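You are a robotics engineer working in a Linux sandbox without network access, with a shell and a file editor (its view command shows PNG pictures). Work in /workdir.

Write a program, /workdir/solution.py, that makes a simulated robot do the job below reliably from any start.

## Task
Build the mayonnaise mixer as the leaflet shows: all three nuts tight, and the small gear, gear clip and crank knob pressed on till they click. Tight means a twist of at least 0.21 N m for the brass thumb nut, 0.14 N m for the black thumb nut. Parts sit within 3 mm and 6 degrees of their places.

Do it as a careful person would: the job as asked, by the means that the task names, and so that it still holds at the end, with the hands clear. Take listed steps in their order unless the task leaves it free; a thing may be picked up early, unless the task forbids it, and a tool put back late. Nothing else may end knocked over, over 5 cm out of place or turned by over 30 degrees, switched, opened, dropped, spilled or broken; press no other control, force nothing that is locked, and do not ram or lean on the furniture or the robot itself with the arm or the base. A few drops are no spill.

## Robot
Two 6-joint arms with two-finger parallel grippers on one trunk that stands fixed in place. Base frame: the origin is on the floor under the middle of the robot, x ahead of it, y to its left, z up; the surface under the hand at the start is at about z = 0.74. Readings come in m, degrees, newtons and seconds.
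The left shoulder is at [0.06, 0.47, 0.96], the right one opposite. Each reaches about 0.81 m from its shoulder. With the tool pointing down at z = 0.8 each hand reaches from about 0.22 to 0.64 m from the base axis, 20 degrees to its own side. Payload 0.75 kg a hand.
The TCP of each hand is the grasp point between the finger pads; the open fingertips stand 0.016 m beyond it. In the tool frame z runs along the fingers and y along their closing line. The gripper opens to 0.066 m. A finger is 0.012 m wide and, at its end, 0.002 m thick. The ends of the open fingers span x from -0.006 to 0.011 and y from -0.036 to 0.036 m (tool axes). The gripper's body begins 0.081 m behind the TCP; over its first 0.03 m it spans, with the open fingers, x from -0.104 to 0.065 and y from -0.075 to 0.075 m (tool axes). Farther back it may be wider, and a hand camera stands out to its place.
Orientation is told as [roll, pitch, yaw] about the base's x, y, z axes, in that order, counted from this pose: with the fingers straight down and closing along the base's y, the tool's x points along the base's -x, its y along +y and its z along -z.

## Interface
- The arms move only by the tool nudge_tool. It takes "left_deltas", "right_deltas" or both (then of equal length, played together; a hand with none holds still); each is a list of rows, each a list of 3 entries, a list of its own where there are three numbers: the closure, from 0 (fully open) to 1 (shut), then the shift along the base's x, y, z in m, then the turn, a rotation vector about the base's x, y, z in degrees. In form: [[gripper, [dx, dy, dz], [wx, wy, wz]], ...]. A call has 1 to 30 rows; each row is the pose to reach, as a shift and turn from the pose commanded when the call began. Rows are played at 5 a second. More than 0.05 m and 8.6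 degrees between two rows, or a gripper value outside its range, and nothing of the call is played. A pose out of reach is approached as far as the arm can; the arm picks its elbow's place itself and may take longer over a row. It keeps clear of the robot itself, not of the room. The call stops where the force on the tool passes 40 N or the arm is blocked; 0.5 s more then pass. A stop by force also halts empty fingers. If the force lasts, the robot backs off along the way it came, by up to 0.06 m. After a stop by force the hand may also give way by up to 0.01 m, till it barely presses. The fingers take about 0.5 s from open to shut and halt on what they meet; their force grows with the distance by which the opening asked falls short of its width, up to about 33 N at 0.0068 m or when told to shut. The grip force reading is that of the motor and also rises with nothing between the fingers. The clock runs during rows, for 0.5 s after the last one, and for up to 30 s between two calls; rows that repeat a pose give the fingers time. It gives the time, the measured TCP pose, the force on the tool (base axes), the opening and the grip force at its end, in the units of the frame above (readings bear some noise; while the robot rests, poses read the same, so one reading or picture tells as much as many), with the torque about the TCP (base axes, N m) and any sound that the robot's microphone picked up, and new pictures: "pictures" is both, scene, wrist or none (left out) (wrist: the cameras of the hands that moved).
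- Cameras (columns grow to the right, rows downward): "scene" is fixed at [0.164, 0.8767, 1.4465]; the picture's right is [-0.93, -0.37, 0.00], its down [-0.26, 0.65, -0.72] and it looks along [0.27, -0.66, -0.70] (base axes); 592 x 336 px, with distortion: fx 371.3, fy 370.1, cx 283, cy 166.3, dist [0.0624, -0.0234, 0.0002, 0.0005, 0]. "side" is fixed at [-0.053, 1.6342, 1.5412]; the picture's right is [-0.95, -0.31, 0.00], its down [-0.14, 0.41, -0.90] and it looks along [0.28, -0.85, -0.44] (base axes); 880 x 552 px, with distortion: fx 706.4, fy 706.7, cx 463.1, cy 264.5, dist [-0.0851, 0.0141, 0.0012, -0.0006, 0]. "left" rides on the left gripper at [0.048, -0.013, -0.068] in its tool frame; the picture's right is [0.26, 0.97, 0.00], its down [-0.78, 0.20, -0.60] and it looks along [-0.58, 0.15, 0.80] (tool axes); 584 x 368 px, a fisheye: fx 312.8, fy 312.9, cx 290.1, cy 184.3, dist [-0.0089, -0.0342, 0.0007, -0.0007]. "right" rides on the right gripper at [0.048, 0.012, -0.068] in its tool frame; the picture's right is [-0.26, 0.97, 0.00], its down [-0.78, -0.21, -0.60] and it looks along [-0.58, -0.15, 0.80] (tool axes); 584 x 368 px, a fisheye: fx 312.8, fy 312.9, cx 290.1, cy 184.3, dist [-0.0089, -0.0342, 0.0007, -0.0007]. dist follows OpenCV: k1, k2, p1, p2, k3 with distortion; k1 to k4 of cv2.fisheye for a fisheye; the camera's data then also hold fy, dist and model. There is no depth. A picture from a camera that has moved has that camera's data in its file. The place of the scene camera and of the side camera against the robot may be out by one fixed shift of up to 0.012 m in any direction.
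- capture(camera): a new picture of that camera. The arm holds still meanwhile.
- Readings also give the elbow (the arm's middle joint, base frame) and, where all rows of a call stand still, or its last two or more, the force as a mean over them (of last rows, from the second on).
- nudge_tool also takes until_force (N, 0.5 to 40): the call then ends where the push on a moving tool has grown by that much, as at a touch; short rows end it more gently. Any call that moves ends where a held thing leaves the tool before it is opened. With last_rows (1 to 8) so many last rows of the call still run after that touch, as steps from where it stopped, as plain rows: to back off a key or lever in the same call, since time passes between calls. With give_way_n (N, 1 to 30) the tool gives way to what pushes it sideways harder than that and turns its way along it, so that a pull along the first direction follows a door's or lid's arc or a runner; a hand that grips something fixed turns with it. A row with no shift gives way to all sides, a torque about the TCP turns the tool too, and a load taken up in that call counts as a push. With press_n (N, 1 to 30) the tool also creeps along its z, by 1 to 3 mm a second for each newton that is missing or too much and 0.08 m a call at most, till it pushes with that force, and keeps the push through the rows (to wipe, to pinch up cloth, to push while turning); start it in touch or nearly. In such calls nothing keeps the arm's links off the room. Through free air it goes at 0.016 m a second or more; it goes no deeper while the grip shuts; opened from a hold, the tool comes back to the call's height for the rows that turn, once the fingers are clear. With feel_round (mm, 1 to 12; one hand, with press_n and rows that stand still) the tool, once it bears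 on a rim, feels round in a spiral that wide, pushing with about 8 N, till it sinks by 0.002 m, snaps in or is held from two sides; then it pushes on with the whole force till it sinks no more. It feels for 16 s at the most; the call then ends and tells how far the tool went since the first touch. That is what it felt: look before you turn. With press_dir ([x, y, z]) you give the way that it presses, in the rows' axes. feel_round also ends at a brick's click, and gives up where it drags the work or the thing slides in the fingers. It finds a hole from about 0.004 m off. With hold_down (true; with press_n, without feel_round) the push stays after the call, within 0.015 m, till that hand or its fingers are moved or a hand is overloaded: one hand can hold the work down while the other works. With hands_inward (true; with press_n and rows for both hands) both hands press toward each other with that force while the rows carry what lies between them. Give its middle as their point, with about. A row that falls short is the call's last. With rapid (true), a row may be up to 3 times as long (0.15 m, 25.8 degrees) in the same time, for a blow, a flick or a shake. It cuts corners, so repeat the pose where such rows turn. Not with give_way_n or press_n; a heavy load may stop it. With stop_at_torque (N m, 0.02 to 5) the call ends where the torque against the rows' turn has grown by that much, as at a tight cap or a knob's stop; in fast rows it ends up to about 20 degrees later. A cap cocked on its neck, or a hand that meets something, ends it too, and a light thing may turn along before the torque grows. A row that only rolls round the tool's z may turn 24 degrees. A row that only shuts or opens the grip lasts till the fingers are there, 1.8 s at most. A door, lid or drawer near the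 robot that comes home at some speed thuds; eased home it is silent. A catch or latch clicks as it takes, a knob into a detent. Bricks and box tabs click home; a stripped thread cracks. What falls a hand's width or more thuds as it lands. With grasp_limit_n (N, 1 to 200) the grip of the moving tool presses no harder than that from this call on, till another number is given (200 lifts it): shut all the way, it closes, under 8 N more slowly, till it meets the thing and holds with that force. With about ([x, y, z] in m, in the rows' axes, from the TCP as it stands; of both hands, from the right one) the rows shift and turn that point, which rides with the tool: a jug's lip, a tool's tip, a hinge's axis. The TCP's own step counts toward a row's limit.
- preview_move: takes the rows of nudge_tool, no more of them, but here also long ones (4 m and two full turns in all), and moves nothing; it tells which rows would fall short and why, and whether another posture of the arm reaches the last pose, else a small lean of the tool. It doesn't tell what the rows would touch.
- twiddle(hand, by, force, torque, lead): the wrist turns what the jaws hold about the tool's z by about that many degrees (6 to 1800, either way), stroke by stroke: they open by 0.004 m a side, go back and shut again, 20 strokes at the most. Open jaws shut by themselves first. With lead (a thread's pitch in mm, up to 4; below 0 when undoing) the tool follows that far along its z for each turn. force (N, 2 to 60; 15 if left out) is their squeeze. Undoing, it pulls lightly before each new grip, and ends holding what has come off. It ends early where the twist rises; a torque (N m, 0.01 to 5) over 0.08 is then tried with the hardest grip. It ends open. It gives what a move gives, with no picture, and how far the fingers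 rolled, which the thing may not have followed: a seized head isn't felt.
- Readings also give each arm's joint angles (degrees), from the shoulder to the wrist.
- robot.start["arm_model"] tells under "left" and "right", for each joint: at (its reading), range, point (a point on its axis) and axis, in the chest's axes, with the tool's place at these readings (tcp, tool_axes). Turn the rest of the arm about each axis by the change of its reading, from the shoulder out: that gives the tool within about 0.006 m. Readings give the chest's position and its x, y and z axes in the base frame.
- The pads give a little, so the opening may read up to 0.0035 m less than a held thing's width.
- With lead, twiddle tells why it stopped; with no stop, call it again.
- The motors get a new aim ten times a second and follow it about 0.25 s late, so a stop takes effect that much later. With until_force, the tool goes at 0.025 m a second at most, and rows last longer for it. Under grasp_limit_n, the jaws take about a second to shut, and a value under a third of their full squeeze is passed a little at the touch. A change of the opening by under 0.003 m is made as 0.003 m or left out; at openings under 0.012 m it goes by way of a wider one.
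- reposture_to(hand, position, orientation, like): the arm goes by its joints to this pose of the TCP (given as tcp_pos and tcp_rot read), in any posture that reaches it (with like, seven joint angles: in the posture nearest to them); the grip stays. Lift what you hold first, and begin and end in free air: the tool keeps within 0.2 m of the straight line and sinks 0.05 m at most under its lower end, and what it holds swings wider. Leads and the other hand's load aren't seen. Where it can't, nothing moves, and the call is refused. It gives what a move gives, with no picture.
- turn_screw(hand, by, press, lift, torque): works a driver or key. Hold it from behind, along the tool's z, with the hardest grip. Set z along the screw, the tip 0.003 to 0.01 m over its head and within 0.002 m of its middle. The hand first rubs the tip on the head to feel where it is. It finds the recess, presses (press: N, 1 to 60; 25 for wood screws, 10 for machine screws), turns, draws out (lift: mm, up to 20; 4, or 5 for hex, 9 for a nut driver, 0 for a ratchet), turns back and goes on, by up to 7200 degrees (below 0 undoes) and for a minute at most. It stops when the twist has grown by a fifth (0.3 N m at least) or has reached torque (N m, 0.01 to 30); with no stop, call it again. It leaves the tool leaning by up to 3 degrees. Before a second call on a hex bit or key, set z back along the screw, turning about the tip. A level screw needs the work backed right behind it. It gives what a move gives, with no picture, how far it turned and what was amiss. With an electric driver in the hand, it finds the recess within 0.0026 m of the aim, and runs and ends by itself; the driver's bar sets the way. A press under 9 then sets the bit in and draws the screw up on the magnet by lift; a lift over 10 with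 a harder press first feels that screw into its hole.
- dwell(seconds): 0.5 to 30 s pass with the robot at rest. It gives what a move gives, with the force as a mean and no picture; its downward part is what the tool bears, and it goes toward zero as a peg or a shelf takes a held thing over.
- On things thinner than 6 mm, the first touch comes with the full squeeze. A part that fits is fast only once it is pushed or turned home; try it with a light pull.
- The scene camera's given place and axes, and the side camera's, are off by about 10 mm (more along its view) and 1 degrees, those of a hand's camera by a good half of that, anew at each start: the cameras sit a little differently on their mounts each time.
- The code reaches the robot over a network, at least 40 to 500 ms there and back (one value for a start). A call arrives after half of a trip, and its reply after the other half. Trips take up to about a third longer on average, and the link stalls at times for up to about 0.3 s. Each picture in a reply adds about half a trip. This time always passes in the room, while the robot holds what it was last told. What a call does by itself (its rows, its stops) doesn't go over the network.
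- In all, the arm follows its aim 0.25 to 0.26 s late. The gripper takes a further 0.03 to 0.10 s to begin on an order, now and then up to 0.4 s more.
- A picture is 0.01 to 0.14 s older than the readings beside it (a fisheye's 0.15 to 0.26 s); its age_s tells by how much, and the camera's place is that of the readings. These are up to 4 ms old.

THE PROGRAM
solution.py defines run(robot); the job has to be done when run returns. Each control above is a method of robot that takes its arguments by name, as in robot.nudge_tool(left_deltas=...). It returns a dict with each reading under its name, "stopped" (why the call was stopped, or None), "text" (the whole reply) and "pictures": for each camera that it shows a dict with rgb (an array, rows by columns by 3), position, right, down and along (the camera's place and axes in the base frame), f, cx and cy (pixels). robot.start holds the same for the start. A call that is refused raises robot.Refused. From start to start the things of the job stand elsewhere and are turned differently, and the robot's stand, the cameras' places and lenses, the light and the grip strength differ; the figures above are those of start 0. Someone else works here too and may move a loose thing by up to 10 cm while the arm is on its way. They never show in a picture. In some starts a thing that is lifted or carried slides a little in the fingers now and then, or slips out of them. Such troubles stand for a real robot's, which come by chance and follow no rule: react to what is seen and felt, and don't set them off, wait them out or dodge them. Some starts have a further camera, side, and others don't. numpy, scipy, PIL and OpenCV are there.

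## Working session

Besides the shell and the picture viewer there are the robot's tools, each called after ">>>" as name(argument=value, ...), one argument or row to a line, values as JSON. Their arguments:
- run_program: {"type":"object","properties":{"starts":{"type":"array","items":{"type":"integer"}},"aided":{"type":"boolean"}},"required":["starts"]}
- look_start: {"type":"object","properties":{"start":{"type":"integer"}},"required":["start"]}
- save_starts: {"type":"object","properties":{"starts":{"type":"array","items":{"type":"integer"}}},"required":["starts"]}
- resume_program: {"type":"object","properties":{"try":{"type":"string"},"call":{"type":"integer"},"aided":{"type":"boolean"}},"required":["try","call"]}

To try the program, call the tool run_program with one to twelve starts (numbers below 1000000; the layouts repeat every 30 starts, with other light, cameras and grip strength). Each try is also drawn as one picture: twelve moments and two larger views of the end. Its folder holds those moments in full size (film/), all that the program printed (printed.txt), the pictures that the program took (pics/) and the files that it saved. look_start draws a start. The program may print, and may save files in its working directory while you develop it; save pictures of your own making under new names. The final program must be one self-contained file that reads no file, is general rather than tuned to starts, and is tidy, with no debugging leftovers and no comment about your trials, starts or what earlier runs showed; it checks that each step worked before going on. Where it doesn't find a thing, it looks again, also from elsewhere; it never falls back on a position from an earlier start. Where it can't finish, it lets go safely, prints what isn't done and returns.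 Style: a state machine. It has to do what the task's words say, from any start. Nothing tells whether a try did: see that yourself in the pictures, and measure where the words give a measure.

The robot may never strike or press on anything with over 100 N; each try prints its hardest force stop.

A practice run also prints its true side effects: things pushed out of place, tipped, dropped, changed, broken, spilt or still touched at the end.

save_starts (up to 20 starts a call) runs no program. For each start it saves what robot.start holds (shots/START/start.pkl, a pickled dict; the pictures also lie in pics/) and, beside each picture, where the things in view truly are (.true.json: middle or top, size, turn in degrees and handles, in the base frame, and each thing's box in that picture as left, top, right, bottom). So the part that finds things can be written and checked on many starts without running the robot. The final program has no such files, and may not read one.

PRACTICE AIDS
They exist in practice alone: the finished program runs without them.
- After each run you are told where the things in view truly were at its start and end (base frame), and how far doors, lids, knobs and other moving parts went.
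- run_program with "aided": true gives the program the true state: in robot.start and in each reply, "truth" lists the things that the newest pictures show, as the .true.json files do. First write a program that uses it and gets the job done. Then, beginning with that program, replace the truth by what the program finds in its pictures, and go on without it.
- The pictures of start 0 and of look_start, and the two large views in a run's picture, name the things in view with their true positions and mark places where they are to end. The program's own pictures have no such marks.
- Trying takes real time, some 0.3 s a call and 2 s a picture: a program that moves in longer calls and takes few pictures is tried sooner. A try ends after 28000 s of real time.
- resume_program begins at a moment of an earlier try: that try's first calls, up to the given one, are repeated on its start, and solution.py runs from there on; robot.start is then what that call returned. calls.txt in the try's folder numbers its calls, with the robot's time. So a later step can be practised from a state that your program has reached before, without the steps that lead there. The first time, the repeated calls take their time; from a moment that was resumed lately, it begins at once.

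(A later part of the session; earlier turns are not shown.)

```bash
cd /workdir && cat src/10_geometry* src/20_vision* src/30_shapes*
```

```text
from copy import copy
from dataclasses import dataclass

import cv2
import numpy as np
from scipy.spatial import ConvexHull
from scipy.spatial.transform import Rotation

# ----------------------------------------------------------------------------
# Geometry. Lengths are in millimetres and angles in degrees; a pose is a 4 x 4 matrix. Places are told in the
# mixer's frame: its origin is on the tray under the jar's axis, x points to the crank and z up.
# ----------------------------------------------------------------------------
X, Y, Z = np.eye(3)


def unit(v):
    v = np.asarray(v, float)
    return v / np.maximum(np.linalg.norm(v, axis=-1, keepdims=True), 1e-12)


def norm(v):
    return float(np.linalg.norm(v))


def angle(a, b):
    return np.degrees(np.arccos(np.clip((unit(a) * unit(b)).sum(-1), -1, 1)))


def wrap(degrees, period=360.0):
    return (degrees + period / 2) % period - period / 2


def heading(v):
    return np.degrees(np.arctan2(v[..., 1], v[..., 0]))


def pose(at=(0, 0, 0), axes=np.eye(3)):
    T = np.zeros(np.broadcast_shapes(np.shape(at)[:-1], np.shape(axes)[:-2]) + (4, 4))
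    T[..., :3, :3], T[..., :3, 3], T[..., 3, 3] = axes, at, 1
    return T


def shift(x=0.0, y=0.0, z=0.0):
    return pose(np.stack(np.broadcast_arrays(x, y, z), -1))


def spin(axis, degrees):
    """Turns about the axis of that number."""
    a = np.radians(degrees)
    T = np.zeros(np.shape(a) + (4, 4))
    i, j = (axis + 1) % 3, (axis + 2) % 3
    T[..., 3, 3] = T[..., axis, axis] = 1
    T[..., i, i] = T[..., j, j] = np.cos(a)
    T[..., j, i], T[..., i, j] = np.sin(a), -np.sin(a)
    return T


def turn(vector, about=(0, 0, 0)):
    """The turn by a rotation vector about a point."""
    R = cv2.Rodrigues(np.radians(np.asarray(vector, float)))[0]
    return pose(about - R @ np.asarray(about, float), R)


def turn_of(T):
    return Rotation.from_matrix(T[..., :3, :3]).as_rotvec(degrees=True)


def inv(T):
    back = np.swapaxes(T[..., :3, :3], -1, -2)
    return pose(-(back @ T[..., :3, 3:])[..., 0], back)


def apply(T, points):
    points = np.asarray(points, float)
    if T.ndim > 2 and points.ndim > 1:
        return points @ np.swapaxes(T[..., :3, :3], -1, -2) + T[..., None, :3, 3]
    return points @ T[:3, :3].T + T[:3, 3] if T.ndim == 2 else T[..., :3, :3] @ points + T[..., :3, 3]


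def swing(a, b, about=(0, 0, 0)):
    """The shortest turn that takes direction a to direction b."""
    axis = np.cross(a, b)
    if norm(axis) < 1e-9:
        axis = np.cross(a, X if abs(unit(a)[0]) < 0.9 else Y)
    return turn(unit(axis) * angle(a, b), about)


def blend(A, B, share):
    return pose(A[:3, 3] + share * (B[:3, 3] - A[:3, 3]), (turn(share * turn_of(B @ inv(A))) @ A)[:3, :3])


def twist(A, B):
    """The shift and turn that lead from pose B to pose A."""
    return np.concatenate([A[..., :3, 3] - B[..., :3, 3], turn_of(A @ inv(B))], -1)


def gap(A, B):
    """Distance and angle between two poses."""
    step = twist(A, B)
    return norm(step[:3]), norm(step[3:])


def grid(*values):
    """Every combination of the values, as one array for each."""
    return [a.ravel() for a in np.meshgrid(*values, indexing='ij')]


# ----------------------------------------------------------------------------
# Pictures, shapes, and fitting a shape's edges to a picture.
# ----------------------------------------------------------------------------
class View:
    """A picture with its lens and the camera's pose."""

    def __init__(self, picture):
        self.rgb = picture['rgb']
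        self.height, self.width = self.rgb.shape[:2]
        self.focal = np.array([picture['f'], picture.get('fy', picture['f'])])
        self.centre = np.array([picture['cx'], picture['cy']])
        self.dist = np.array(picture.get('dist', np.zeros(5)), float)
        self.fisheye = picture.get('model') == 'fisheye'
        axes = np.column_stack([picture['right'], picture['down'], picture['along']])
        self.pose = pose(np.array(picture['position']) * 1000, Rotation.from_matrix(axes).as_matrix())
        self.smooth = cv2.GaussianBlur(self.rgb.astype(np.float32), (0, 0), 0.6)
        self.hand = None
        self.blockers = []
        self.cast = np.zeros(2)    # the tint that white has in it
        self.maps = None

    def reduced(self, factor):
        """The same view with fewer pixels."""
        view = copy(self)
        view.smooth = cv2.resize(self.smooth, None, fx=factor, fy=factor, interpolation=cv2.INTER_AREA)
        view.height, view.width = view.smooth.shape[:2]
        view.focal, view.centre, view.maps = self.focal * factor, (self.centre + 0.5) * factor - 0.5, None
        return view

    def project(self, points):
        p = apply(inv(self.pose), points)
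        k = self.dist
        if self.fisheye:
            r = np.hypot(p[..., 0], p[..., 1]) + 1e-9
            t = np.minimum(np.arctan2(r, p[..., 2]), 1.3)
            s = t * t
            flat = p[..., :2] * (t * (1 + s * (k[0] + s * (k[1] + s * (k[2] + s * k[3])))) / r)[..., None]
        else:
            flat = p[..., :2] / np.maximum(p[..., 2:], 1.0)
            s = np.minimum((flat ** 2).sum(-1, keepdims=True), 1.5)
            flat = flat * (1 + s * (k[0] + s * k[1]))
        return flat * self.focal + self.centre

    def rays(self, pixels):
        flat = (np.asarray(pixels, float) - self.centre) / self.focal
        r = np.linalg.norm(flat, axis=-1, keepdims=True) + 1e-9
        k = self.dist if self.fisheye else [self.dist[0], self.dist[1], 0, 0]
        t = r
        for _ in range(12):
            s = np.minimum(t * t, 1.7)
            t = r / (1 + s * (k[0] + s * (k[1] + s * (k[2] + s * k[3]))))
        t = t if self.fisheye else np.arctan(t)
        return np.concatenate([flat / r * np.sin(t), np.cos(t)], -1) @ self.pose[:3, :3].T

    def at_height(self, pixels, z):
        rays = self.rays(pixels)
        return self.pose[:3, 3] + rays * ((z - self.pose[2, 3]) / np.minimum(rays[..., 2:], -1e-3))

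    def inside(self, pixels, margin=3):
        ok = ((pixels >= margin) & (pixels < np.array([self.width, self.height]) - 1 - margin)).all(-1)
        if self.fisheye:
            ok &= np.linalg.norm((pixels - self.centre) / self.focal, axis=-1) < 0.98
        return ok

    def sample(self, pixels, image=None):
        flat = np.asarray(pixels, np.float32).reshape(-1, pixels.shape[-2], 2)
        image = self.smooth if image is None else image
        got = cv2.remap(image, flat[..., 0], flat[..., 1], cv2.INTER_LINEAR, borderMode=cv2.BORDER_REPLICATE)
        return got.reshape(pixels.shape[:-1] + image.shape[2:])


class Shape:
    """Points on a thing's edges, and the solids that hide them. An edge with a radius is seen by its outline."""

    def __init__(self, spacing=1.5):
        self.spacing = spacing
        self.edges = np.zeros((0, 8))    # point, tangent, radius of the rounding, weight
        self.tubes = []
        self.hulls = []
        self.skin = np.zeros((0, 3))    # points on the outside of the solids

    def curve(self, points, tangents, radius=0.0, weight=1.0):
        ones = np.ones(len(points))
        for side in ((1, -1) if np.any(radius) else (1,)):
            rows = np.column_stack([points, unit(tangents) * ones[:, None], side * radius * ones, weight * ones])
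            self.edges = np.vstack([self.edges, rows])
        return self

    def line(self, a, b, radius=0.0, weight=1.0, end_radius=None):
        a, b = np.array(a, float), np.array(b, float)
        count = max(2, int(norm(b - a) / self.spacing + 0.43))
        share = (np.arange(count) + 0.5) / count
        if end_radius is not None:
            radius = radius + share * (end_radius - radius)
        return self.curve(a + share[:, None] * (b - a), b - a, radius, weight)

    def outline(self, corners, z, radius=0.0, weight=1.0):
        for a, b in zip(corners, corners[1:] + corners[:1]):
            self.line((*a, z), (*b, z), radius, weight)
        return self

    def circle(self, r, z, at=(0, 0), radius=0.0, weight=1.0):
        a = np.linspace(0, 2 * np.pi, max(16, int(2 * np.pi * r / self.spacing)), endpoint=False)
        points = np.column_stack([at[0] + r * np.cos(a), at[1] + r * np.sin(a), z + 0 * a])
        return self.curve(points, np.column_stack([-np.sin(a), np.cos(a), 0 * a]), radius, weight)

    def tube(self, r, z0, z1, at=(0, 0), bore=0.0, opaque=True):
        self.tubes.append((at[0], at[1], z0, z1, r, bore, opaque))
        a, z = grid(np.linspace(0, 2 * np.pi, 8 if r < 10 else 16, endpoint=False), np.linspace(z0, z1, 2 + int((z1 - z0) / 30)))
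        self.skin = np.vstack([self.skin, np.column_stack([at[0] + r * np.cos(a), at[1] + r * np.sin(a), z])])
        return self

    def rod(self, r, z0, z1, at=(0, 0), bore=0.0, weight=1.0):
        return self.line((*at, z0), (*at, z1), r, weight).tube(r, z0, z1, at, bore)

    def teeth(self, count, root, tip, height, foot=2.1, point=0.45):
        """A gear's teeth, the first of them along x."""
        for T in spin(2, np.arange(count) * 360 / count):
            for side in (1, -1):
                self.line(*apply(T, [(root, side * foot, height), (tip, side * point, height)]))
            self.line(*apply(T, [(tip, 0, 0), (tip, 0, height - 2)]), weight=0.3)
        return self.tube(tip - 1.5, 0, height).tube(tip, 0, height, opaque=False)

    def hull(self, corners):
        self.hulls.append(np.unique(ConvexHull(corners).equations.round(6), axis=0))
        self.skin = np.vstack([self.skin, corners])
        return self

    def box(self, x0, x1, y0, y1, z0, z1):
        return self.hull([(x, y, z) for x in (x0, x1) for y in (y0, y1) for z in (z0, z1)])

    def add(self, other, T=np.eye(4)):
        """Takes in another shape that stands upright at that pose."""
        R = T[:3, :3]
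        self.edges = np.vstack([self.edges, np.column_stack([apply(T, other.edges[:, :3]), other.edges[:, 3:6] @ R.T, other.edges[:, 6:]])])
        self.skin = np.vstack([self.skin, apply(T, other.skin)])
        for x, y, z0, z1, *rest in other.tubes:
            foot = apply(T, (x, y, z0))
            self.tubes.append((*foot, foot[2] + z1 - z0, *rest))
        self.hulls += [planes @ inv(T) for planes in other.hulls]
        return self

    def contour(self, eye):
        """The edge points as seen from the eye, all in the shape's own frame."""
        points, tangents, radius = self.edges[:, :3], self.edges[:, 3:6], self.edges[:, 6:7]
        to_eye = eye - points
        to_eye -= (to_eye * tangents).sum(1, keepdims=True) * tangents
        share = np.minimum(np.abs(radius) / (np.linalg.norm(to_eye, axis=1, keepdims=True) + 1e-9), 0.999)
        to_eye = unit(to_eye)
        return points + np.abs(radius) * share * to_eye + radius * np.sqrt(1 - share ** 2) * np.cross(tangents, to_eye)

    def hides(self, points, eye, skin=0.25):
        """Which points are hidden from the eye. The solids are taken smaller by the skin."""
        way = eye - points
        way = np.where(np.abs(way) < 1e-9, 1e-9, way)
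        hidden = np.zeros(len(points), bool)
        for x, y, z0, z1, r, bore, _ in (tube for tube in self.tubes if tube[6]):
            p, w = points[:, :2] - (x, y), way[:, :2]
            a, b = (w * w).sum(1), (p * w).sum(1)
            root = np.sqrt(np.maximum(b * b - a * ((p * p).sum(1) - (r - skin) ** 2), 0))
            low, high = (z0 + skin - points[:, 2]) / way[:, 2], (z1 - skin - points[:, 2]) / way[:, 2]
            enter = np.maximum(np.maximum((-b - root) / a, np.minimum(low, high)), 0)
            leave = np.minimum(np.minimum((-b + root) / a, np.maximum(low, high)), 1)
            out = np.maximum(*(np.linalg.norm(p + t[:, None] * w, axis=1) for t in (enter, leave)))
            hidden |= (enter < leave) & (out > (bore + skin if bore else -1))
        for planes in self.hulls:
            rate = way @ planes[:, :3].T
            t = -(points @ planes[:, :3].T + planes[:, 3] + skin) / np.where(np.abs(rate) < 1e-9, 1e-9, rate)
            hidden |= np.where(rate < 0, t, 0).max(1, initial=0) < np.where(rate >= 0, t, 1).min(1, initial=1)
        return hidden

    def distance(self, points, opaque=False):
        """How far the points are from the solids; below zero inside."""
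        least = np.full(points.shape[:-1], np.inf)
        for x, y, z0, z1, r, bore, _ in (tube for tube in self.tubes if tube[6] or not opaque):
            out = np.hypot(points[..., 0] - x, points[..., 1] - y)
            aside = np.maximum(out - r, bore - out) if bore else out - r
            along = np.maximum(z0 - points[..., 2], points[..., 2] - z1)
            least = np.minimum(least, np.where((aside > 0) & (along > 0), np.hypot(aside, along), np.maximum(aside, along)))
        for planes in self.hulls:
            least = np.minimum(least, (points @ planes[:, :3].T + planes[:, 3]).max(-1))
        return least


def hidden_in(view, points, others=()):
    """Which points are hidden by the fingers or by other (shape, pose) pairs."""
    eye = view.pose[:3, 3]
    hidden = np.zeros(len(points), bool)
    for shape, T in [(shape, view.pose @ T) for shape, T in view.blockers] + list(others):
        back = inv(T)
        hidden |= shape.hides(apply(back, points), apply(back, eye), skin=-0.8)
    return hidden


def in_the_way(views, shape, T, others):
    """Those of the other (shape, pose) pairs that may hide some of the shape."""
    def ball(shape, T):
        return apply(T, (shape.skin.min(0) + shape.skin.max(0)) / 2), norm(np.ptp(shape.skin, axis=0)) / 2
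    middle, size = ball(shape, T)
    lines = np.concatenate([np.linspace(middle, view.pose[:3, 3], 20) for view in views])
    return [other for other in others if np.linalg.norm(lines - ball(*other)[0], axis=1).min() < ball(*other)[1] + size + 10]


def seen_edges(view, shape, T, others=()):
    """The shape's visible edge points: their numbers, places in its frame, pixels and normals in the picture."""
    eye = apply(inv(T), view.pose[:3, 3])
    points = shape.contour(eye)
    pixels = view.project(apply(T, points))
    along = view.project(apply(T, points + 0.2 * shape.edges[:, 3:6])) - pixels
    ok = view.inside(pixels) & (np.linalg.norm(along, axis=1) * np.linalg.norm(points - eye, axis=1) > 12)
    ok[ok] = ~shape.hides(points[ok], eye)
    ok[ok] = ~hidden_in(view, apply(T, points[ok]), others)
    return np.flatnonzero(ok), points[ok], pixels[ok], unit(along[ok])[:, ::-1] * (1, -1)


def edges_across(view, pixels, normals, reach):
    """Along each normal: the offsets in pixels at which the picture has an edge, and how clear each is (0 to 1)."""
    steps = np.arange(-reach - 1, reach + 1.01, 0.5)
    line = pixels[:, None] + steps[None, :, None] * normals[:, None]
    aside = 1.2 * normals[:, None, ::-1] * (1, -1)
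    left, middle, right = (view.sample(line + side * aside) for side in (-1, 0, 1))
    profile = (left + middle + right) / 3
    slope = np.linalg.norm(profile[:, 2:] - profile[:, :-2], axis=2)
    skew = np.linalg.norm(right - left, axis=2)[:, 2:-2] / 2.4
    before, here, after = slope[:, :-2], slope[:, 1:-1], slope[:, 2:]
    peak = (here >= before) & (here > after)
    offsets = steps[2:-2] + 0.25 * (before - after) / np.where(peak, before - 2 * here + after, -1e9)
    strength = np.maximum(here - 1.5 * skew - 1.5, 0) * peak
    return offsets, strength / (strength + 10)


@dataclass
class Fit:
    pose: np.ndarray
    score: float       # the share of the expected edges that the picture has
    count: int
    spread: np.ndarray    # covariance of shift and turn, in the shape's axes


def nudged(T, step, pivot):
    return T @ shift(*step[:3]) @ turn(step[3:], pivot)


def fit_shape(views, shape, guess, doubt, reach=6.0, others=(), start=None, pivot=(0, 0, 0), axes=np.eye(3)):
    """Moves the shape so that its edges lie on those of the pictures. Doubt: how far the guess may be off along
    and about the given axes of its own; reach: how far, in pixels, the start may be off. Where there are several pictures,
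    each may slide a little, as its camera's place isn't known exactly."""
    T = guess if start is None else start
    others = in_the_way(views, shape, T, others)
    pivot = np.asarray(pivot, float)
    slack = [(len(views) > 1) * 0.7 * view.focal[0] / norm(view.pose[:3, 3] - T[:3, 3]) for view in views]
    prior = np.diag(1 / np.square(np.r_[doubt, np.repeat(slack, 2)] + 1e-3))
    prior[:6, :6] = np.kron(np.eye(2), axes) @ prior[:6, :6] @ np.kron(np.eye(2), axes.T)
    slides = np.zeros((len(views), 2))
    result = Fit(T, 0.0, 0, np.linalg.inv(prior)[:6, :6])
    for width in sorted({reach, *(w for w in (8.0, 4.0, 2.5, 2.0) if w < reach)}, reverse=True):
        rows = []
        for k, view in enumerate(views):
            index, points, pixels, normals = seen_edges(view, shape, T, others)
            if len(index) >= 8:
                rate = ((view.project(apply(T, points + 0.01 * np.eye(3)[:, None])) - pixels) * normals).sum(2).T / 0.01
                slopes = np.column_stack([rate, np.radians(np.cross(points - pivot, rate)), np.kron(np.eye(len(views))[k], normals)])
                rows.append((*edges_across(view, pixels + slides[k], normals, np.ceil(width + 1)), slopes,
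                             shape.edges[index, 7] * min(1.0, 150 / len(index))))
        if not rows:
            return result
        offsets, clear, slopes, weights = (np.concatenate(column) for column in zip(*rows))
        off = inv(guess) @ T
        so_far = np.r_[apply(off, pivot) - pivot, turn_of(off), slides.ravel()]
        step = np.zeros(len(prior))
        for sigma in np.geomspace(width / 2, max(width / 4.5, 0.45), 5):
            miss = offsets - (slopes @ step)[:, None]
            likely = clear * np.exp(-0.5 * (miss / sigma) ** 2)
            total = likely.sum(1)
            trust = weights / (total + 0.25) / sigma ** 2
            normal = (slopes * (trust * total)[:, None]).T @ slopes + prior
            step += np.linalg.solve(normal, slopes.T @ (trust * (likely * miss).sum(1)) - prior @ (so_far + step))
        T, slides = nudged(T, step[:6], pivot), slides + step[6:].reshape(-1, 2)
        found = (np.minimum(1.6 * clear, 1) * np.exp(-0.5 * ((offsets - (slopes @ step)[:, None]) / 0.8) ** 2)).max(1)
        result = Fit(T, float(found @ weights / weights.sum()), len(weights), np.linalg.inv(normal)[:6, :6])
    return result


def edge_maps(view):
    """For eight directions: how clearly the picture has an edge across that direction at or next to each pixel."""
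    if view.maps is None:
        dx, dy = (cv2.Sobel(view.smooth, cv2.CV_32F, a, 1 - a) / 8 for a in (1, 0))
        xx, xy, yy = (dx * dx).sum(2), (dx * dy).sum(2), (dy * dy).sum(2)
        view.maps = []
        for a in np.arange(8) * np.pi / 8:
            c, s = np.float32(np.cos(a)), np.float32(np.sin(a))
            across = np.maximum(c * c * xx + 2 * c * s * xy + s * s * yy, 0)
            strength = np.maximum(np.sqrt(across) - 1.5 * np.sqrt(np.maximum(xx + yy - across, 0)) - 2, 0)
            view.maps.append(cv2.GaussianBlur(cv2.dilate(strength / (strength + 8), np.ones((3, 3))), (0, 0), 1.0))
    return view.maps


def match_map(view, shape, T, radius, others=()):
    """How well the shape's outline matches when it is slid over the picture by up to so many pixels, and the
    share of its edge points that is in sight."""
    index, _, pixels, normals = seen_edges(view, shape, T, others)
    total = np.zeros((2 * radius + 1,) * 2, np.float32)
    if len(index) < 8:
        return total, 0.0
    maps, skip = edge_maps(view), max(1, len(index) // (30 + 3 * radius))
    bins = np.round(np.arctan2(normals[:, 1], normals[:, 0]) * 8 / np.pi).astype(int) % 8
    weights = shape.edges[index, 7]
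    for (u, v), k, weight in zip((np.round(pixels[::skip]).astype(int) - radius).tolist(), bins[::skip], weights[::skip].tolist()):
        patch = maps[k][max(v, 0):v + 2 * radius + 1, max(u, 0):u + 2 * radius + 1]
        total[max(-v, 0):max(-v, 0) + patch.shape[0], max(-u, 0):max(-u, 0) + patch.shape[1]] += weight * patch
    return total / weights[::skip].sum(), len(index) / len(shape.edges)


def slide_shape(view, shape, T, radius):
    """The score and the pose at which the shape's outline matches best when it is slid over the picture."""
    total, share = match_map(view, shape, T, radius)
    if not share:
        return 0.0, T
    _, points, pixels, _ = seen_edges(view, shape, T)
    middle, distance = pixels.mean(0), np.linalg.norm(apply(T, points) - view.pose[:3, 3], axis=1).mean()
    slid = middle + np.array(np.unravel_index(total.argmax(), total.shape))[::-1] - radius
    return float(total.max()), pose(distance * (view.rays(slid) - view.rays(middle))) @ T


# ----------------------------------------------------------------------------
# The shapes of the gripper, the mixer's base and what stands round it.
# ----------------------------------------------------------------------------
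FINGERTIP, FULL_OPENING = 16.0, 66.0
POSTS = ((-15, 85), (-15, -85), (93.8, 0))
TABLE_TOP, BLOCK_TOP, BASE_TOP, POST_TOP, STUD_TOP = -12.0, 12.0, 18.0, 108.0, 129.1


def finger_shape(opening):
    """Both fingers in the tool frame, as they look."""
    s = Shape()
    for side in (1, -1):
        def at(x, y, z):
            return np.array([x, side * (y + opening / 2), z])
        near, far, near_out, far_out = at(8.9, -0.2, 14.4), at(-1, -0.2, 14.4), at(8.9, 1.4, 14.4), at(-1, 1.4, 14.4)
        knee, knee_out, back = at(16.4, 3.9, -24), at(16.4, 18.9, -24), at(-20.3, 5.1, -40)
        s.line(near, far, weight=2).line(near_out, knee_out).line(far, back).line(near, knee, weight=0.5)
        s.hull([near, far, near_out, far_out, knee, knee_out, back, at(-31, 8, -70), at(-31, 32, -70),
                at(19, 8, -70), at(19, 32, -70)])
        s.hull([at(x, y, z) for x, z in ((16, -24), (23, -31), (26.5, -40), (25, -52), (10, -60), (5, -30))
                for y in (4.5, 25)])
    return s


def gripper_points(opening):
    """Points on the outside of the gripper in the tool frame, each with the room that it needs round it."""
    points = []
    for z in (16, 12, 7, 1, -7, -15, -24, -33, -43, -55, -68):
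        x0, x1, y0, y1, room = (np.interp(-z, (-16, 0, 24, 40, 70), ends) for ends in (
            (-6, -7, -15, -21, -31), (9, 12, 16.5, 26.5, 26.5), (0, 0, 4, 5, 8), (2, 8, 19, 27, 40), (0, 0, 1, 2, 4)))
        points += [(x, side * (y + opening / 2), z, room) for x in (x0, (x0 + x1) / 2, x1) for y in (y0, y1) for side in (1, -1)]
    for xs, ys, zs in (((-28, 0, 28), np.linspace(-75, 75, 7), (-83, -112)), ((-104, -80, -55), (-24, 0, 24), (-83, -130)),
                       ((34, 64), (-33, 0, 33), (-62, -98)), ((-35, 35), (-35, 35), (-145, -180, -215))):
        points += zip(*grid(xs, ys, zs, [8]))
    return np.array(points)


def base_shape():
    s = Shape(4.0).outline([(-74, -104.2), (114.2, -104.2), (114.2, 104.2), (-74, 104.2)], 16.6)
    s.box(-74, 114.2, -104.2, 104.2, 0, 16.6).tube(60.3, 16, 22.5, bore=56.9)
    s.spacing = 2.5
    s.circle(56.9, 22.5, weight=0.5).circle(60.3, 22.5, weight=0.5).circle(56.9, 17, weight=0.5).circle(60.3, 17, weight=0.5)
    s.spacing = 1.5
    for at in POSTS:
        s.rod(8.7, BASE_TOP, POST_TOP, at, weight=0.5).circle(8.7, POST_TOP, at)
    for at in POSTS[:2]:
        s.rod(3.75, POST_TOP, STUD_TOP - 1, at).circle(3.05, STUD_TOP, at, weight=0.5)
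    return s


def tray_shape():
    s = Shape(8.0).box(-169.3, 129.3, -399.3, 399.3, TABLE_TOP, -0.7)
    for z in (-0.7, TABLE_TOP):
        s.outline([(-169.3, -399.3), (129.3, -399.3), (129.3, 399.3), (-169.3, 399.3)], z)
    return s


def stand_shapes():
    """The holders on the tray."""
    stands = [(x, y, r, h) for x, r, h in ((-54.7, 10.8, 11.7), (-121.7, 8.1, 23.7)) for y in (275, 340)]
    stands += [(-79.8, 180, 9.9, 21.7), (-125, 65, 3.9, 15)]
    blocks = ((-40, 18, -200, -190), (-40, 18, -310, -300), (99, 109, -275, -225))
    return [Shape().tube(r, 0, h, (x, y)) for x, y, r, h in stands] + [Shape().box(*sides, 0, BLOCK_TOP) for sides in blocks]


def upright(*shapes):
    """The shapes as (shape, pose) pairs."""
    return [(shape, np.eye(4)) for shape in shapes]


BASE, STANDS = base_shape(), stand_shapes()
FIXTURE = tray_shape().add(BASE)
SURFACES = Shape().box(-900, 600, -1200, 1200, -200, TABLE_TOP), Shape().box(-170, 130, -400, 400, -200, 0)
ROBOT_PLATE = Shape().box(-300, 172, -610, 610, 600, 845)    # in the robot's frame
# The room that the hands keep out of till they have seen what is in it.
ROOM_FOR_PARTS = Shape().box(-230, 200, -700, 750, 0, 110)
ROOM_FOR_LEAFLET = Shape().hull([(x, y, z) for x, z in ((190, -12), (270, 270), (400, 270), (400, -12)) for y in (-330, 330)])
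```

```bash
cd /workdir && cat src/35_parts* src/40_arm*
```

```text
# ----------------------------------------------------------------------------
# The parts: how they look, where the fingers may take them, and where they go.
# ----------------------------------------------------------------------------
@dataclass
class Grip:
    pose: np.ndarray    # of the tool, in the part's frame
    touch: np.ndarray    # the point between the pads, in the part's frame
    lean: float
    width: float
    opening: float
    cost: float


def grips(touch, width, ways=(0,), most_lean=60, cost=0.0, depths=(10, 6), slacks=(14, 7), floor=-99.0):
    """The ways to take a part at one spot: closing across each of these ways, leaning, more or less deep, but
    with no corner of the fingertips under the floor."""
    found = []
    for lean in (lean for a in (0, 10, 20, 28, 36, 44, 52, 60, 68, 76, 84, 92, 120, 135) if a <= most_lean for lean in {a, -a}):
        sin, cos = abs(np.sin(np.radians(lean))), max(np.cos(np.radians(lean)), 0.01)
        deepest = (touch[2] - floor - 7.5 * sin) / cos
        for depth in sorted({min(depth, deepest) for depth in depths if deepest > 1}):
            found += [Grip(pose(touch) @ spin(2, way) @ spin(1, 180 + lean) @ shift(x=-1.5, z=depth - FINGERTIP), np.array(touch, float),
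                           lean, width, min(width + slack, FULL_OPENING), cost + (lean / 55) ** 2 + 2 / (depth + 1) + 4 / slack)
                      for way in ways for slack in slacks]
    return found


class Part:
    """A kind of part. Its frame has z along its axis, from its lower end. Its tint is the logarithm of red and of
    blue over green, and its period is the turn that leaves it the same. It is looked for at its tilts, after a fall
    at its tumbles too, and it may be put down at its rests."""

    def __init__(self, name, shape, grips, tint=None, period=0.0, tilts=(0,), tumbles=(), rests=(0,)):
        self.name, self.shape, self.grips, self.tint, self.period = name, shape, grips, tint, period
        self.tilts, self.tumbles, self.rests = tilts, tumbles, rests
        low, high = shape.skin.min(0), shape.skin.max(0)
        self.size = norm(high - low)
        points = np.column_stack(grid(*np.linspace(low, high, 24).T))
        core = points[shape.distance(points, opaque=True) < -1.2]
        self.middle, self.core = core.mean(0), core[::1 + len(core) // 150]
        self.spins = spin(2, np.arange(0, 360, period or 15))


def jar():
    s = Shape(3).circle(55.2, 74.5).circle(51.2, 74.5).circle(51.2, 3.2).circle(55.2, 0, weight=0.5).line((0, 0, 0), (0, 0, 74), 55.2)
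    s.tube(55.2, 0, 75, bore=51.2, opaque=False).tube(55.2, 0, 3.2, opaque=False)
    s.spacing = 1
    s.rod(9.05, 3.2, 25.3).circle(9.05, 25.3).circle(6.1, 25.3).circle(9.05, 3.2, weight=0.5)
    return Part('jar', s, grips((53.2, 0, 62), 4, (90, 270), 52, depths=(12,), slacks=(20,)))


def beater():
    s = Shape(1).rod(3.75, 76.9, 109.5).circle(2.75, 111).rod(3.75, 0, 57.6, weight=0.4).tube(2.75, 109, 111)
    s.rod(6.8, 57.6, 76.9).circle(6.8, 76.9).circle(6.8, 57.6, weight=0.5).tube(36, 5, 52, opaque=False)
    s.spacing = 2.5
    for T in spin(2, np.arange(6) * 60):
        for a, b in (((6, 0, 59.9), (33.2, 0, 49.7)), ((35.2, 0, 44.7), (35.2, 0, 8.4)), ((32.2, 0, 5.4), (22, 0, 5.4))):
            s.line(*apply(T, [a, b]), 0.9, weight=0.5)
    return Part('beater', s, grips((0, 0, 70), 13.6, (0, 15, 30, 45), depths=(7,), slacks=(16,)), period=60, tumbles=(9,))


def collar():
    s = Shape(2.5).circle(58.2, 13.4).circle(44.1, 13.4).circle(58.2, 6.9).circle(44.1, 0, weight=0.6).circle(49, 0, weight=0.5)
    s.tube(58.2, 6.9, 13.4, bore=44.1).tube(49, 0, 8, bore=44.1)
    return Part('collar', s, grips((51.1, 0, 10), 14.1, (90, 270), 52, depths=(8, 4)), (0.48, -0.53), tilts=(0, 11))


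def deck():
    corners = [(-45.1, -100.2), (12.1, -100.2), (12.1, -22.1), (114.2, -22.1), (114.2, 22.1), (12.1, 22.1), (12.1, 100.2), (-45.1, 100.2)]
    s = Shape(2.5).outline(corners, 9.8).outline(corners, 0, weight=0.4).box(-45.1, 12.1, -100.2, 100.2, 0, 9.8).box(7, 114.2, -22.1, 22.1, 0, 9.8)
    s.spacing = 1.2
    for side in (1, -1):
        s.circle(8, 9.8, (-15, side * 85)).circle(15, 9.8, (-28, side * 24)).circle(8.65, 9.8, (-28, side * 24))
    s.circle(8, 9.8)
    for x, top in ((33.1, 28), (93.8, 42)):
        s.rod(3.85, 9.8, top - 1, (x, 0)).circle(3.15, top, (x, 0), weight=0.5)
    across_bar = [grip for y in (38, -38) for grip in grips((-16.5, y, 5), 57.2, (90, 270), 52, 0.5, (9,), (14,))]
    return Part('deck', s, grips((26, 0, 5), 44.2, (0, 180), 52, depths=(9,)) + across_bar, (0.04, -0.11), period=360)


def nut(name, r, tint, tilts):
    s = Shape(1).circle(r, 15).circle(r, 5.5).rod(r, 5.5, 15).circle(4.35, 15)
    s.rod(8.5, 0, 5.5, weight=0.5).circle(8.5, 0, weight=0.5).circle(4.35, 0, weight=0.5)
    return Part(name, s, grips((0, 0, 10.5), 2 * r, most_lean=135, depths=(7, 3.5), floor=2), tint,
                tilts=tilts, tumbles=(23, 40, 90, 180), rests=(0, 90))


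def small_gear():
    s = Shape(1).teeth(10, 9.6, 15, 10, 2.2, 0.6).rod(8.4, 10, 20.2).circle(8.4, 20.2)
    return Part('small gear', s, grips((0, 0, 17.5), 16.8, (0, 18), 44, depths=(6,), slacks=(16, 8), floor=11.3)
                + grips((0, 0, 7.5), 28.8, (0,), 36, 0.5, depths=(6,), floor=1.3), GREY, 36, (0, 20, 39))


def middle_gear():
    s = Shape(1.3).teeth(16, 17, 22.3, 9.7, 2.1, 0.56).circle(4.35, 9.7, weight=2)
    return Part('middle gear', s, grips((0, 0, 7.5), 44, (0, 11.25), depths=(6,), floor=1.3), (-0.45, 0.48), 22.5, (0, 10, 21, 33))


def clip():
    s = Shape(0.8).rod(8.5, 0, 11.8).circle(8.5, 0).circle(8.5, 11.8).circle(6.5, 13.9).tube(6.5, 11, 13.9).circle(4, 0, weight=0.5)
    return Part('clip', s, grips((0, 0, 8.5), 17, depths=(7,), floor=1.5) + grips((0, 0, 7), 17, most_lean=135, cost=1.0, depths=(5,)),
                GREY, tumbles=(90, 180), rests=(0, 90))


def large_gear():
    s = Shape(2).teeth(32, 37.5, 42.4, 10, 2.1, 0.6)
    s.spacing = 1
    s.rod(11.8, 10, 22).circle(11.8, 22).circle(11.8, 10, weight=0.5).circle(4.4, 22).add(PIN)
    return Part('large gear', s, grips((0, 0, 19), 23.6, range(0, 360, 15), depths=(7,), slacks=(12,), floor=11.3), (1.2, -0.13), 360, (0, 12))


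def knob():
    s = Shape(1).rod(8.5, 0, 30).line((0, 0, 30), (0, 0, 36), 8.5, end_radius=11.5).rod(11.5, 36, 49.5).tube(8.5, 29, 37)
    s.circle(8.5, 0).circle(5.5, 0).circle(11.5, 36, weight=0.5).circle(9.8, 49.5, radius=1.7).tube(9.8, 49, 50).tube(9.8, 49, 51.2, opaque=False)
    return Part('knob', s, grips((0, 0, 42), 23, most_lean=135) + grips((0, 0, 21), 17, most_lean=92, cost=0.3, depths=(6,)),
                (0.25, -0.39), tilts=(0, 85), tumbles=(70, 100, 180), rests=(0, 85))


def dripper(name, tint):
    s = Shape(1.3).rod(14.9, 11.1, 53.6).circle(14.9, 53.6).circle(11.5, 53.6).circle(14.9, 11.1).rod(4.9, 0, 11.1).circle(4.9, 0)
    return Part(name, s, grips((0, 0, 42), 29.8, most_lean=135, depths=(11, 7)) + grips((0, 0, 26), 29.8, most_lean=92, cost=0.3, depths=(9,)),
                tint, tilts=(0, 90), tumbles=(70, 110, 180), rests=(0, 90))


def needle():
    s = Shape(1).rod(1.6, 0, 46.7, weight=0.7).rod(7.8, 46.7, 58.2).circle(7.8, 46.7).circle(7.8, 58.2, weight=0.7)
    s.circle(5.8, 60.1, weight=0.7).tube(5.8, 57, 60.1)
    return Part('needle', s, grips((0, 0, 53), 15.6, most_lean=135, depths=(6, 4, 2)), GREY, tilts=(0, 70, 83, 96, 109, 180), rests=(83,))


def leaflet():
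    """The leaflet on its easel, with the lines that are printed on it."""
    def at(y, up):
        return up * 0.5, y, up * 0.866
    s = Shape(5).hull([at(y, up) for y in (211, -211) for up in (0, 305)] + [(170, 211, 0), (170, -211, 0)])
    for y, low, high, weight in ((211, 3, 305, 0.5), (-211, 3, 305, 0.5), (120, 12, 276, 0.5), (39, 12, 276, 0.5), (-108, 17, 78, 4), (-177, 17, 78, 4)):
        s.line(at(y, low), at(y, high), weight=weight)
    for up, left, right, weight in ((3, 211, -211, 1), (100, 201, -201, 0.5), (17, -108, -177, 4), (78, -108, -177, 4)):
        s.line(at(left, up), at(right, up), weight=weight)
    board = Part('leaflet', s, [], period=360)
    board.middle, board.size = np.array(at(-142, 48)), 180
    return board


CRANK_PIN, GREY = (29.1, 0), (0.01, 0.0)
PIN = Shape(0.7).rod(4.1, 10, 21, CRANK_PIN).circle(3.6, 21.6, CRANK_PIN)
PARTS = {part.name: part for part in (
    jar(), beater(), collar(), deck(), nut('brass nut', 14.7, (0.28, -1.08), (0, 23, 40, 57, 73, 90)), small_gear(), middle_gear(), clip(), large_gear(),
    nut('black nut', 13.3, GREY, (0,)), knob(), dripper('oil dripper', (0.25, -1.5)), dripper('lemon dripper', (-0.55, -0.91)), needle())}
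LEAFLET = leaflet()


# ----------------------------------------------------------------------------
# The arms: kinematics, their errors as the pictures show them, and moves that allow for the joints' friction.
# ----------------------------------------------------------------------------
SIDE = {'left': 1, 'right': -1}
UPPER_ARM, FOREARM, HAND, CRANK = np.hypot(300, 60), 300.0, 200.0, np.degrees(np.arctan2(60, 300))
FLANGE = spin(1, 90)
LOWEST, HIGHEST = np.array([-120, -80, 27, -165, 14, -170]), np.array([120, 66, 160, 165, 122, 170])
PLAY = np.array([0.29, 0.07, 0.18, 0.12, 0.13, 0.25])    # how far a joint trails its command,
DRAG = np.array([0, 0.08, 0.057, 0, 0, 0])    # and how much further for the weight that it bears
SAG = np.array([0, 0.145, 0.096, 0.3, 0.3, 0])
STIFFNESS = np.array([1.6, 5.3, 4.3, 1.5, 1.6, 0.54])    # N m for each degree


def joint_frames(q):
    """The frames after each of the six joints, and the tool's, from the shoulder."""
    frames = [spin(2, q[..., 0])]
    frames.append(frames[-1] @ spin(1, q[..., 1] + CRANK))
    frames.append(frames[-1] @ shift(z=UPPER_ARM) @ spin(1, q[..., 2] - CRANK - 90))
    frames.append(frames[-1] @ shift(x=FOREARM) @ spin(0, q[..., 3]))
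    frames.append(frames[-1] @ spin(1, q[..., 4]))
    frames.append(frames[-1] @ spin(0, q[..., 5]))
    return frames + [frames[-1] @ shift(x=HAND) @ FLANGE]


def joints_for(T):
    """The joint angles for tool poses told from the shoulder. Out of reach, the elbow comes out straight."""
    way = apply(T, -HAND * Z)
    far = np.clip(np.linalg.norm(way, axis=-1), 50, UPPER_ARM + FOREARM - 1e-6)
    bend = 180 - np.degrees(np.arccos((UPPER_ARM ** 2 + FOREARM ** 2 - far ** 2) / (2 * UPPER_ARM * FOREARM)))
    lift = np.degrees(np.arccos((UPPER_ARM ** 2 + far ** 2 - FOREARM ** 2) / (2 * UPPER_ARM * far)))
    arm = [heading(way), angle(way, Z) - lift - CRANK, bend + CRANK]
    M = inv(spin(2, arm[0]) @ spin(1, arm[1] + arm[2] - 90)) @ T @ inv(FLANGE)
    wrist = [np.arctan2(M[..., 1, 0], -M[..., 2, 0]), np.arccos(np.clip(M[..., 0, 0], -1, 1)), np.arctan2(M[..., 0, 1], M[..., 0, 2])]
    return np.stack(arm + [np.degrees(a) for a in wrist], -1)


def jacobian(q, point=(0, 0, 0)):
    """For a degree of each joint: the shift of a point that rides with the tool, and the turn."""
    frames = np.array(joint_frames(q))
    axes = frames[np.arange(6), :3, (2, 1, 1, 0, 1, 0)]
    return np.column_stack([np.radians(np.cross(axes, apply(frames[6], point) - frames[:6, :3, 3])), axes]).T


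def command_for(q, side):
    """The command that brings the joints to q from that side."""
    lever = jacobian(q, (0, 0, -160))[2]
    return q + SAG * lever + side * (PLAY + DRAG * np.abs(lever))


class Hand:
    def __init__(self, robot, name, origin):
        self.robot, self.name = robot, name
        self.shoulder = 1000 * (np.array(robot.start['chest position']) + robot.start['arm_model'][name]['point'][1])
        self.clicks = 0    # how many have been heard
        self.read(robot.start)
        self.told_mount = inv(pose(self.shoulder) @ joint_frames(self.reading)[-1]) @ View(robot.start['pictures'][name]).pose
        # The shoulder's place, the joints' offsets, and the shift and turn of the camera on its mount.
        self.expected = np.r_[self.shoulder - origin, np.zeros(12)]
        self.doubt = np.array([25, 25, 15, 2, 2, 2, 3, 3, 3, 5, 5, 5, 0.5, 0.5, 0.5])
        self.errors = self.expected.copy()
        self.sightings = []
        self.side = np.zeros(6)    # the way that each joint last went
        self.lead = command_for(self.joints, self.side) - self.joints    # how far its command is ahead of it
        self.closure = 0.0
        self.load = None    # the shape in the fingers, and its pose in the tool frame
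        self.cast = np.zeros(2)

    def read(self, reply):
        self.reply = reply
        axes = Rotation.from_euler('xyz', reply[self.name + '_tcp_rot'], degrees=True).as_matrix() @ np.diag([-1, 1, -1])
        T = pose(1000 * np.array(reply[self.name + '_tcp_pos']) - self.shoulder, axes)
        sign = -SIDE[self.name]
        q = np.delete(reply[self.name + '_joint angles'], 2) * (sign, 1, 1, sign, 1, sign)
        J = jacobian(q)
        self.reading = q + np.linalg.solve(J.T @ J + np.eye(6), J.T @ twist(T, joint_frames(q)[-1]))
        self.opening, self.squeeze = 1000 * reply[self.name + '_opening'], reply[self.name + '_grasp_force']
        self.clicks += any(word in str(reply.get('heard')) for word in ('snap', 'click'))

    @property
    def joints(self):
        return self.reading + self.errors[3:9]

    @property
    def mount(self):
        return pose(self.errors[9:12]) @ turn(self.errors[12:], self.told_mount[:3, 3]) @ self.told_mount

    @property
    def tool(self):
        return self.tool_at(self.joints)

    def tool_at(self, q):
        return pose(self.errors[:3]) @ joint_frames(q)[-1]

    def joints_for(self, T):
        return joints_for(pose(-self.errors[:3]) @ T)

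    def margin(self, q):
        """How many degrees the joints have to spare; below zero where the arm can't take that posture."""
        q = q - self.errors[3:9] * (1, 1, 0, 1, 1, 1)
        spare = np.minimum(q - LOWEST, HIGHEST - q)
        spare[..., 2] -= max(self.errors[5], 0)
        return spare.min(-1)

    def learn(self):
        """Finds the errors that best explain where the camera was seen to be."""
        trust = np.ones(len(self.sightings))
        for _ in range(4):
            normal = np.diag(self.doubt ** -2.0)
            pull = normal @ (self.expected - self.errors)
            for k, (reading, camera, spread) in enumerate(self.sightings):
                q, mount = reading + self.errors[3:9], self.mount
                tool = self.tool_at(q)
                J = np.column_stack([np.eye(6, 3), jacobian(q, mount[:3, 3]), np.kron(np.eye(2), tool[:3, :3])])
                miss, weight = twist(camera, tool @ mount), np.linalg.inv(spread)
                normal += trust[k] * J.T @ weight @ J
                pull += trust[k] * J.T @ weight @ miss
                trust[k] = 1 / (1 + miss @ weight @ miss / 25) if _ else 1
            self.errors = self.errors + np.linalg.solve(normal, pull)

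    def follow(self, path, rest=0, push=0.0, touching=False, **options):
        """Goes through the joint angles of the path, leading each joint by its play and by the push. In free air,
        where the arm comes to rest tells how far off its command is. Gives the last reply."""
        begin = here = self.joints
        side, aims = self.side, [here + self.lead]
        for q, extra in zip(path, np.broadcast_to(push, np.shape(path))):
            goes = np.abs(q - here) > 0.04
            here, side = np.where(goes, q, here), np.where(goes, np.sign(q - here), side)
            aims.append(command_for(here, side) + extra)
        poses = list(joint_frames(np.array(aims) - self.errors[3:9])[-1])
        rows = poses[:1]
        for A, B in zip(poses, poses[1:]):
            count = int(np.ceil(max(np.divide(gap(A, B), (49, 8.4))) / (3 if options.get('rapid') else 1) + 1e-9))
            rows += [blend(A, B, (k + 1) / count) for k in range(count)]
        rows += rows[-1:] * rest
        while len(rows) > 1:
            last = len(rows) <= 31
            count = len(rows) - 1 if last else min(30, len(rows) - 5)
            self.nudge([twist(T, rows[0]) for T in rows[1:count + 1]], **{k: v for k, v in options.items() if last or k != 'pictures'})
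            if self.reply['stopped'] or self.fell_short:
                self.forget_command()
                return self.reply
            rows = rows[count:]
        trust = 0.0 if touching else 0.6 if np.abs(here - begin).max() < 8 else 1.0
        self.side, self.lead = side, aims[-1] + trust * (command_for(self.joints, side) - aims[-1]) - self.joints
        return self.reply

    def forget_command(self):
        self.side = np.zeros(6)
        self.lead = command_for(self.joints, self.side) - self.joints

    def nudge(self, steps, **options):
        rows = [[self.closure, [float(a) / 1000 for a in step[:3]], [float(a) for a in step[3:]]] for step in steps]
        before = self.reading
        self.read(self.robot.nudge_tool(**{self.name + '_deltas': rows}, **options))
        self.lead = self.lead + before - self.reading
        return self.reply

    @property
    def fell_short(self):
        return any('out of reach' in key for key in self.reply)

    def set_opening(self, width):
        self.closure = float(np.clip(1 - width / FULL_OPENING, 0, 1))

    def swing_through(self, corners, speed=1.0, **options):
        """Goes by the joints through these postures, starting and ending gently."""
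        corners = np.array([self.joints, *corners])
        fine = np.concatenate([np.linspace(a, b, 12, endpoint=False) for a, b in zip(corners, corners[1:])] + [corners[-1:]])
        poses = self.tool_at(fine)
        steps = twist(poses[1:], poses[:-1])
        cost = np.maximum(np.linalg.norm(steps[:, :3], axis=1) / 38, np.linalg.norm(steps[:, 3:], axis=1) / 7.5) / speed
        done = np.r_[0, np.cumsum(cost + 1e-6)]
        pace = np.ones(int(np.ceil(done[-1] + 1.2)))
        pace[[0, -1]] = 0.4
        marks = np.cumsum(pace) / pace.sum() * done[-1]
        return self.follow(np.column_stack([np.interp(marks, done, joint) for joint in fine.T]), **options)

    def straight_to(self, T, step=12.0, **options):
        begin = self.tool
        count = int(np.ceil(max(np.divide(gap(begin, T), (step, 4))) + 1e-9))
        return self.follow(self.joints_for(np.array([blend(begin, T, (k + 1) / count) for k in range(count)])), **options)

    def wrist_step(self, point, aside, roll=(0, 0, 0)):
        """The joints' steps that shift a point of the tool a little sideways, by the light wrist joints mostly."""
        weights = np.array([1, 1, 0.3, 0.4, 0.4, 1.5])
        J = weights[:, None] * jacobian(self.joints, point)
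        goal = weights * np.concatenate([aside, np.broadcast_to(roll, np.shape(aside))], -1)
        return goal @ J @ np.linalg.inv(J.T @ J + np.diag([300, 3000, 600, 0.1, 0.1, 0.1]))

    def steer(self, T, point, step=3.0, **options):
        """Takes a point of the tool to where the pose T has it. The wrist makes up for a small miss sideways."""
        miss = twist(T @ pose(point), self.tool @ pose(point))
        if norm(miss[:2]) > 3.5 or norm(miss[3:]) > 2:
            return self.straight_to(T, step, **options)
        aside = self.wrist_step(point, miss[:3] * (1, 1, 0), miss[3:])
        fall = miss[2] - jacobian(self.joints, point)[2] @ aside
        shares = np.linspace(0, 1, 2 + int(abs(fall) / step))[1:]
        return self.follow(self.joints_for(shift(z=shares * fall * (abs(fall) > 0.7)) @ self.tool) + aside, **options)

    def settle(self, T, point, within=0.7, tries=3):
        """Steers till the point is in its place."""
        for _ in range(tries):
            miss = apply(T, point) - apply(self.tool, point)
            if norm(miss[:2]) < within and abs(miss[2]) < 1.8:
                break
            self.steer(shift(z=-miss[2] * (abs(miss[2]) < 1.8)) @ T, point)

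    def bearing(self, force, point):
        """How far the joints' commands have to lead for a point of the tool to bear down with that force."""
        return -np.degrees(jacobian(self.joints, point)[2]) * force / 1000 / STIFFNESS

    def view(self):
        """The hand camera's picture where the hand is, with the camera's true pose."""
        if self.name not in self.reply.get('pictures', ()):
            self.reply = {**self.reply, 'pictures': self.robot.capture(camera=self.name)['pictures']}
        view = View(self.reply['pictures'][self.name])
        view.hand, view.pose, view.cast = self, self.tool @ self.mount, self.cast
        view.blockers = [(finger_shape(self.opening), inv(self.mount))]
        if self.load:
            view.blockers.append((self.load[0], inv(self.mount) @ self.load[1]))
        return view
```

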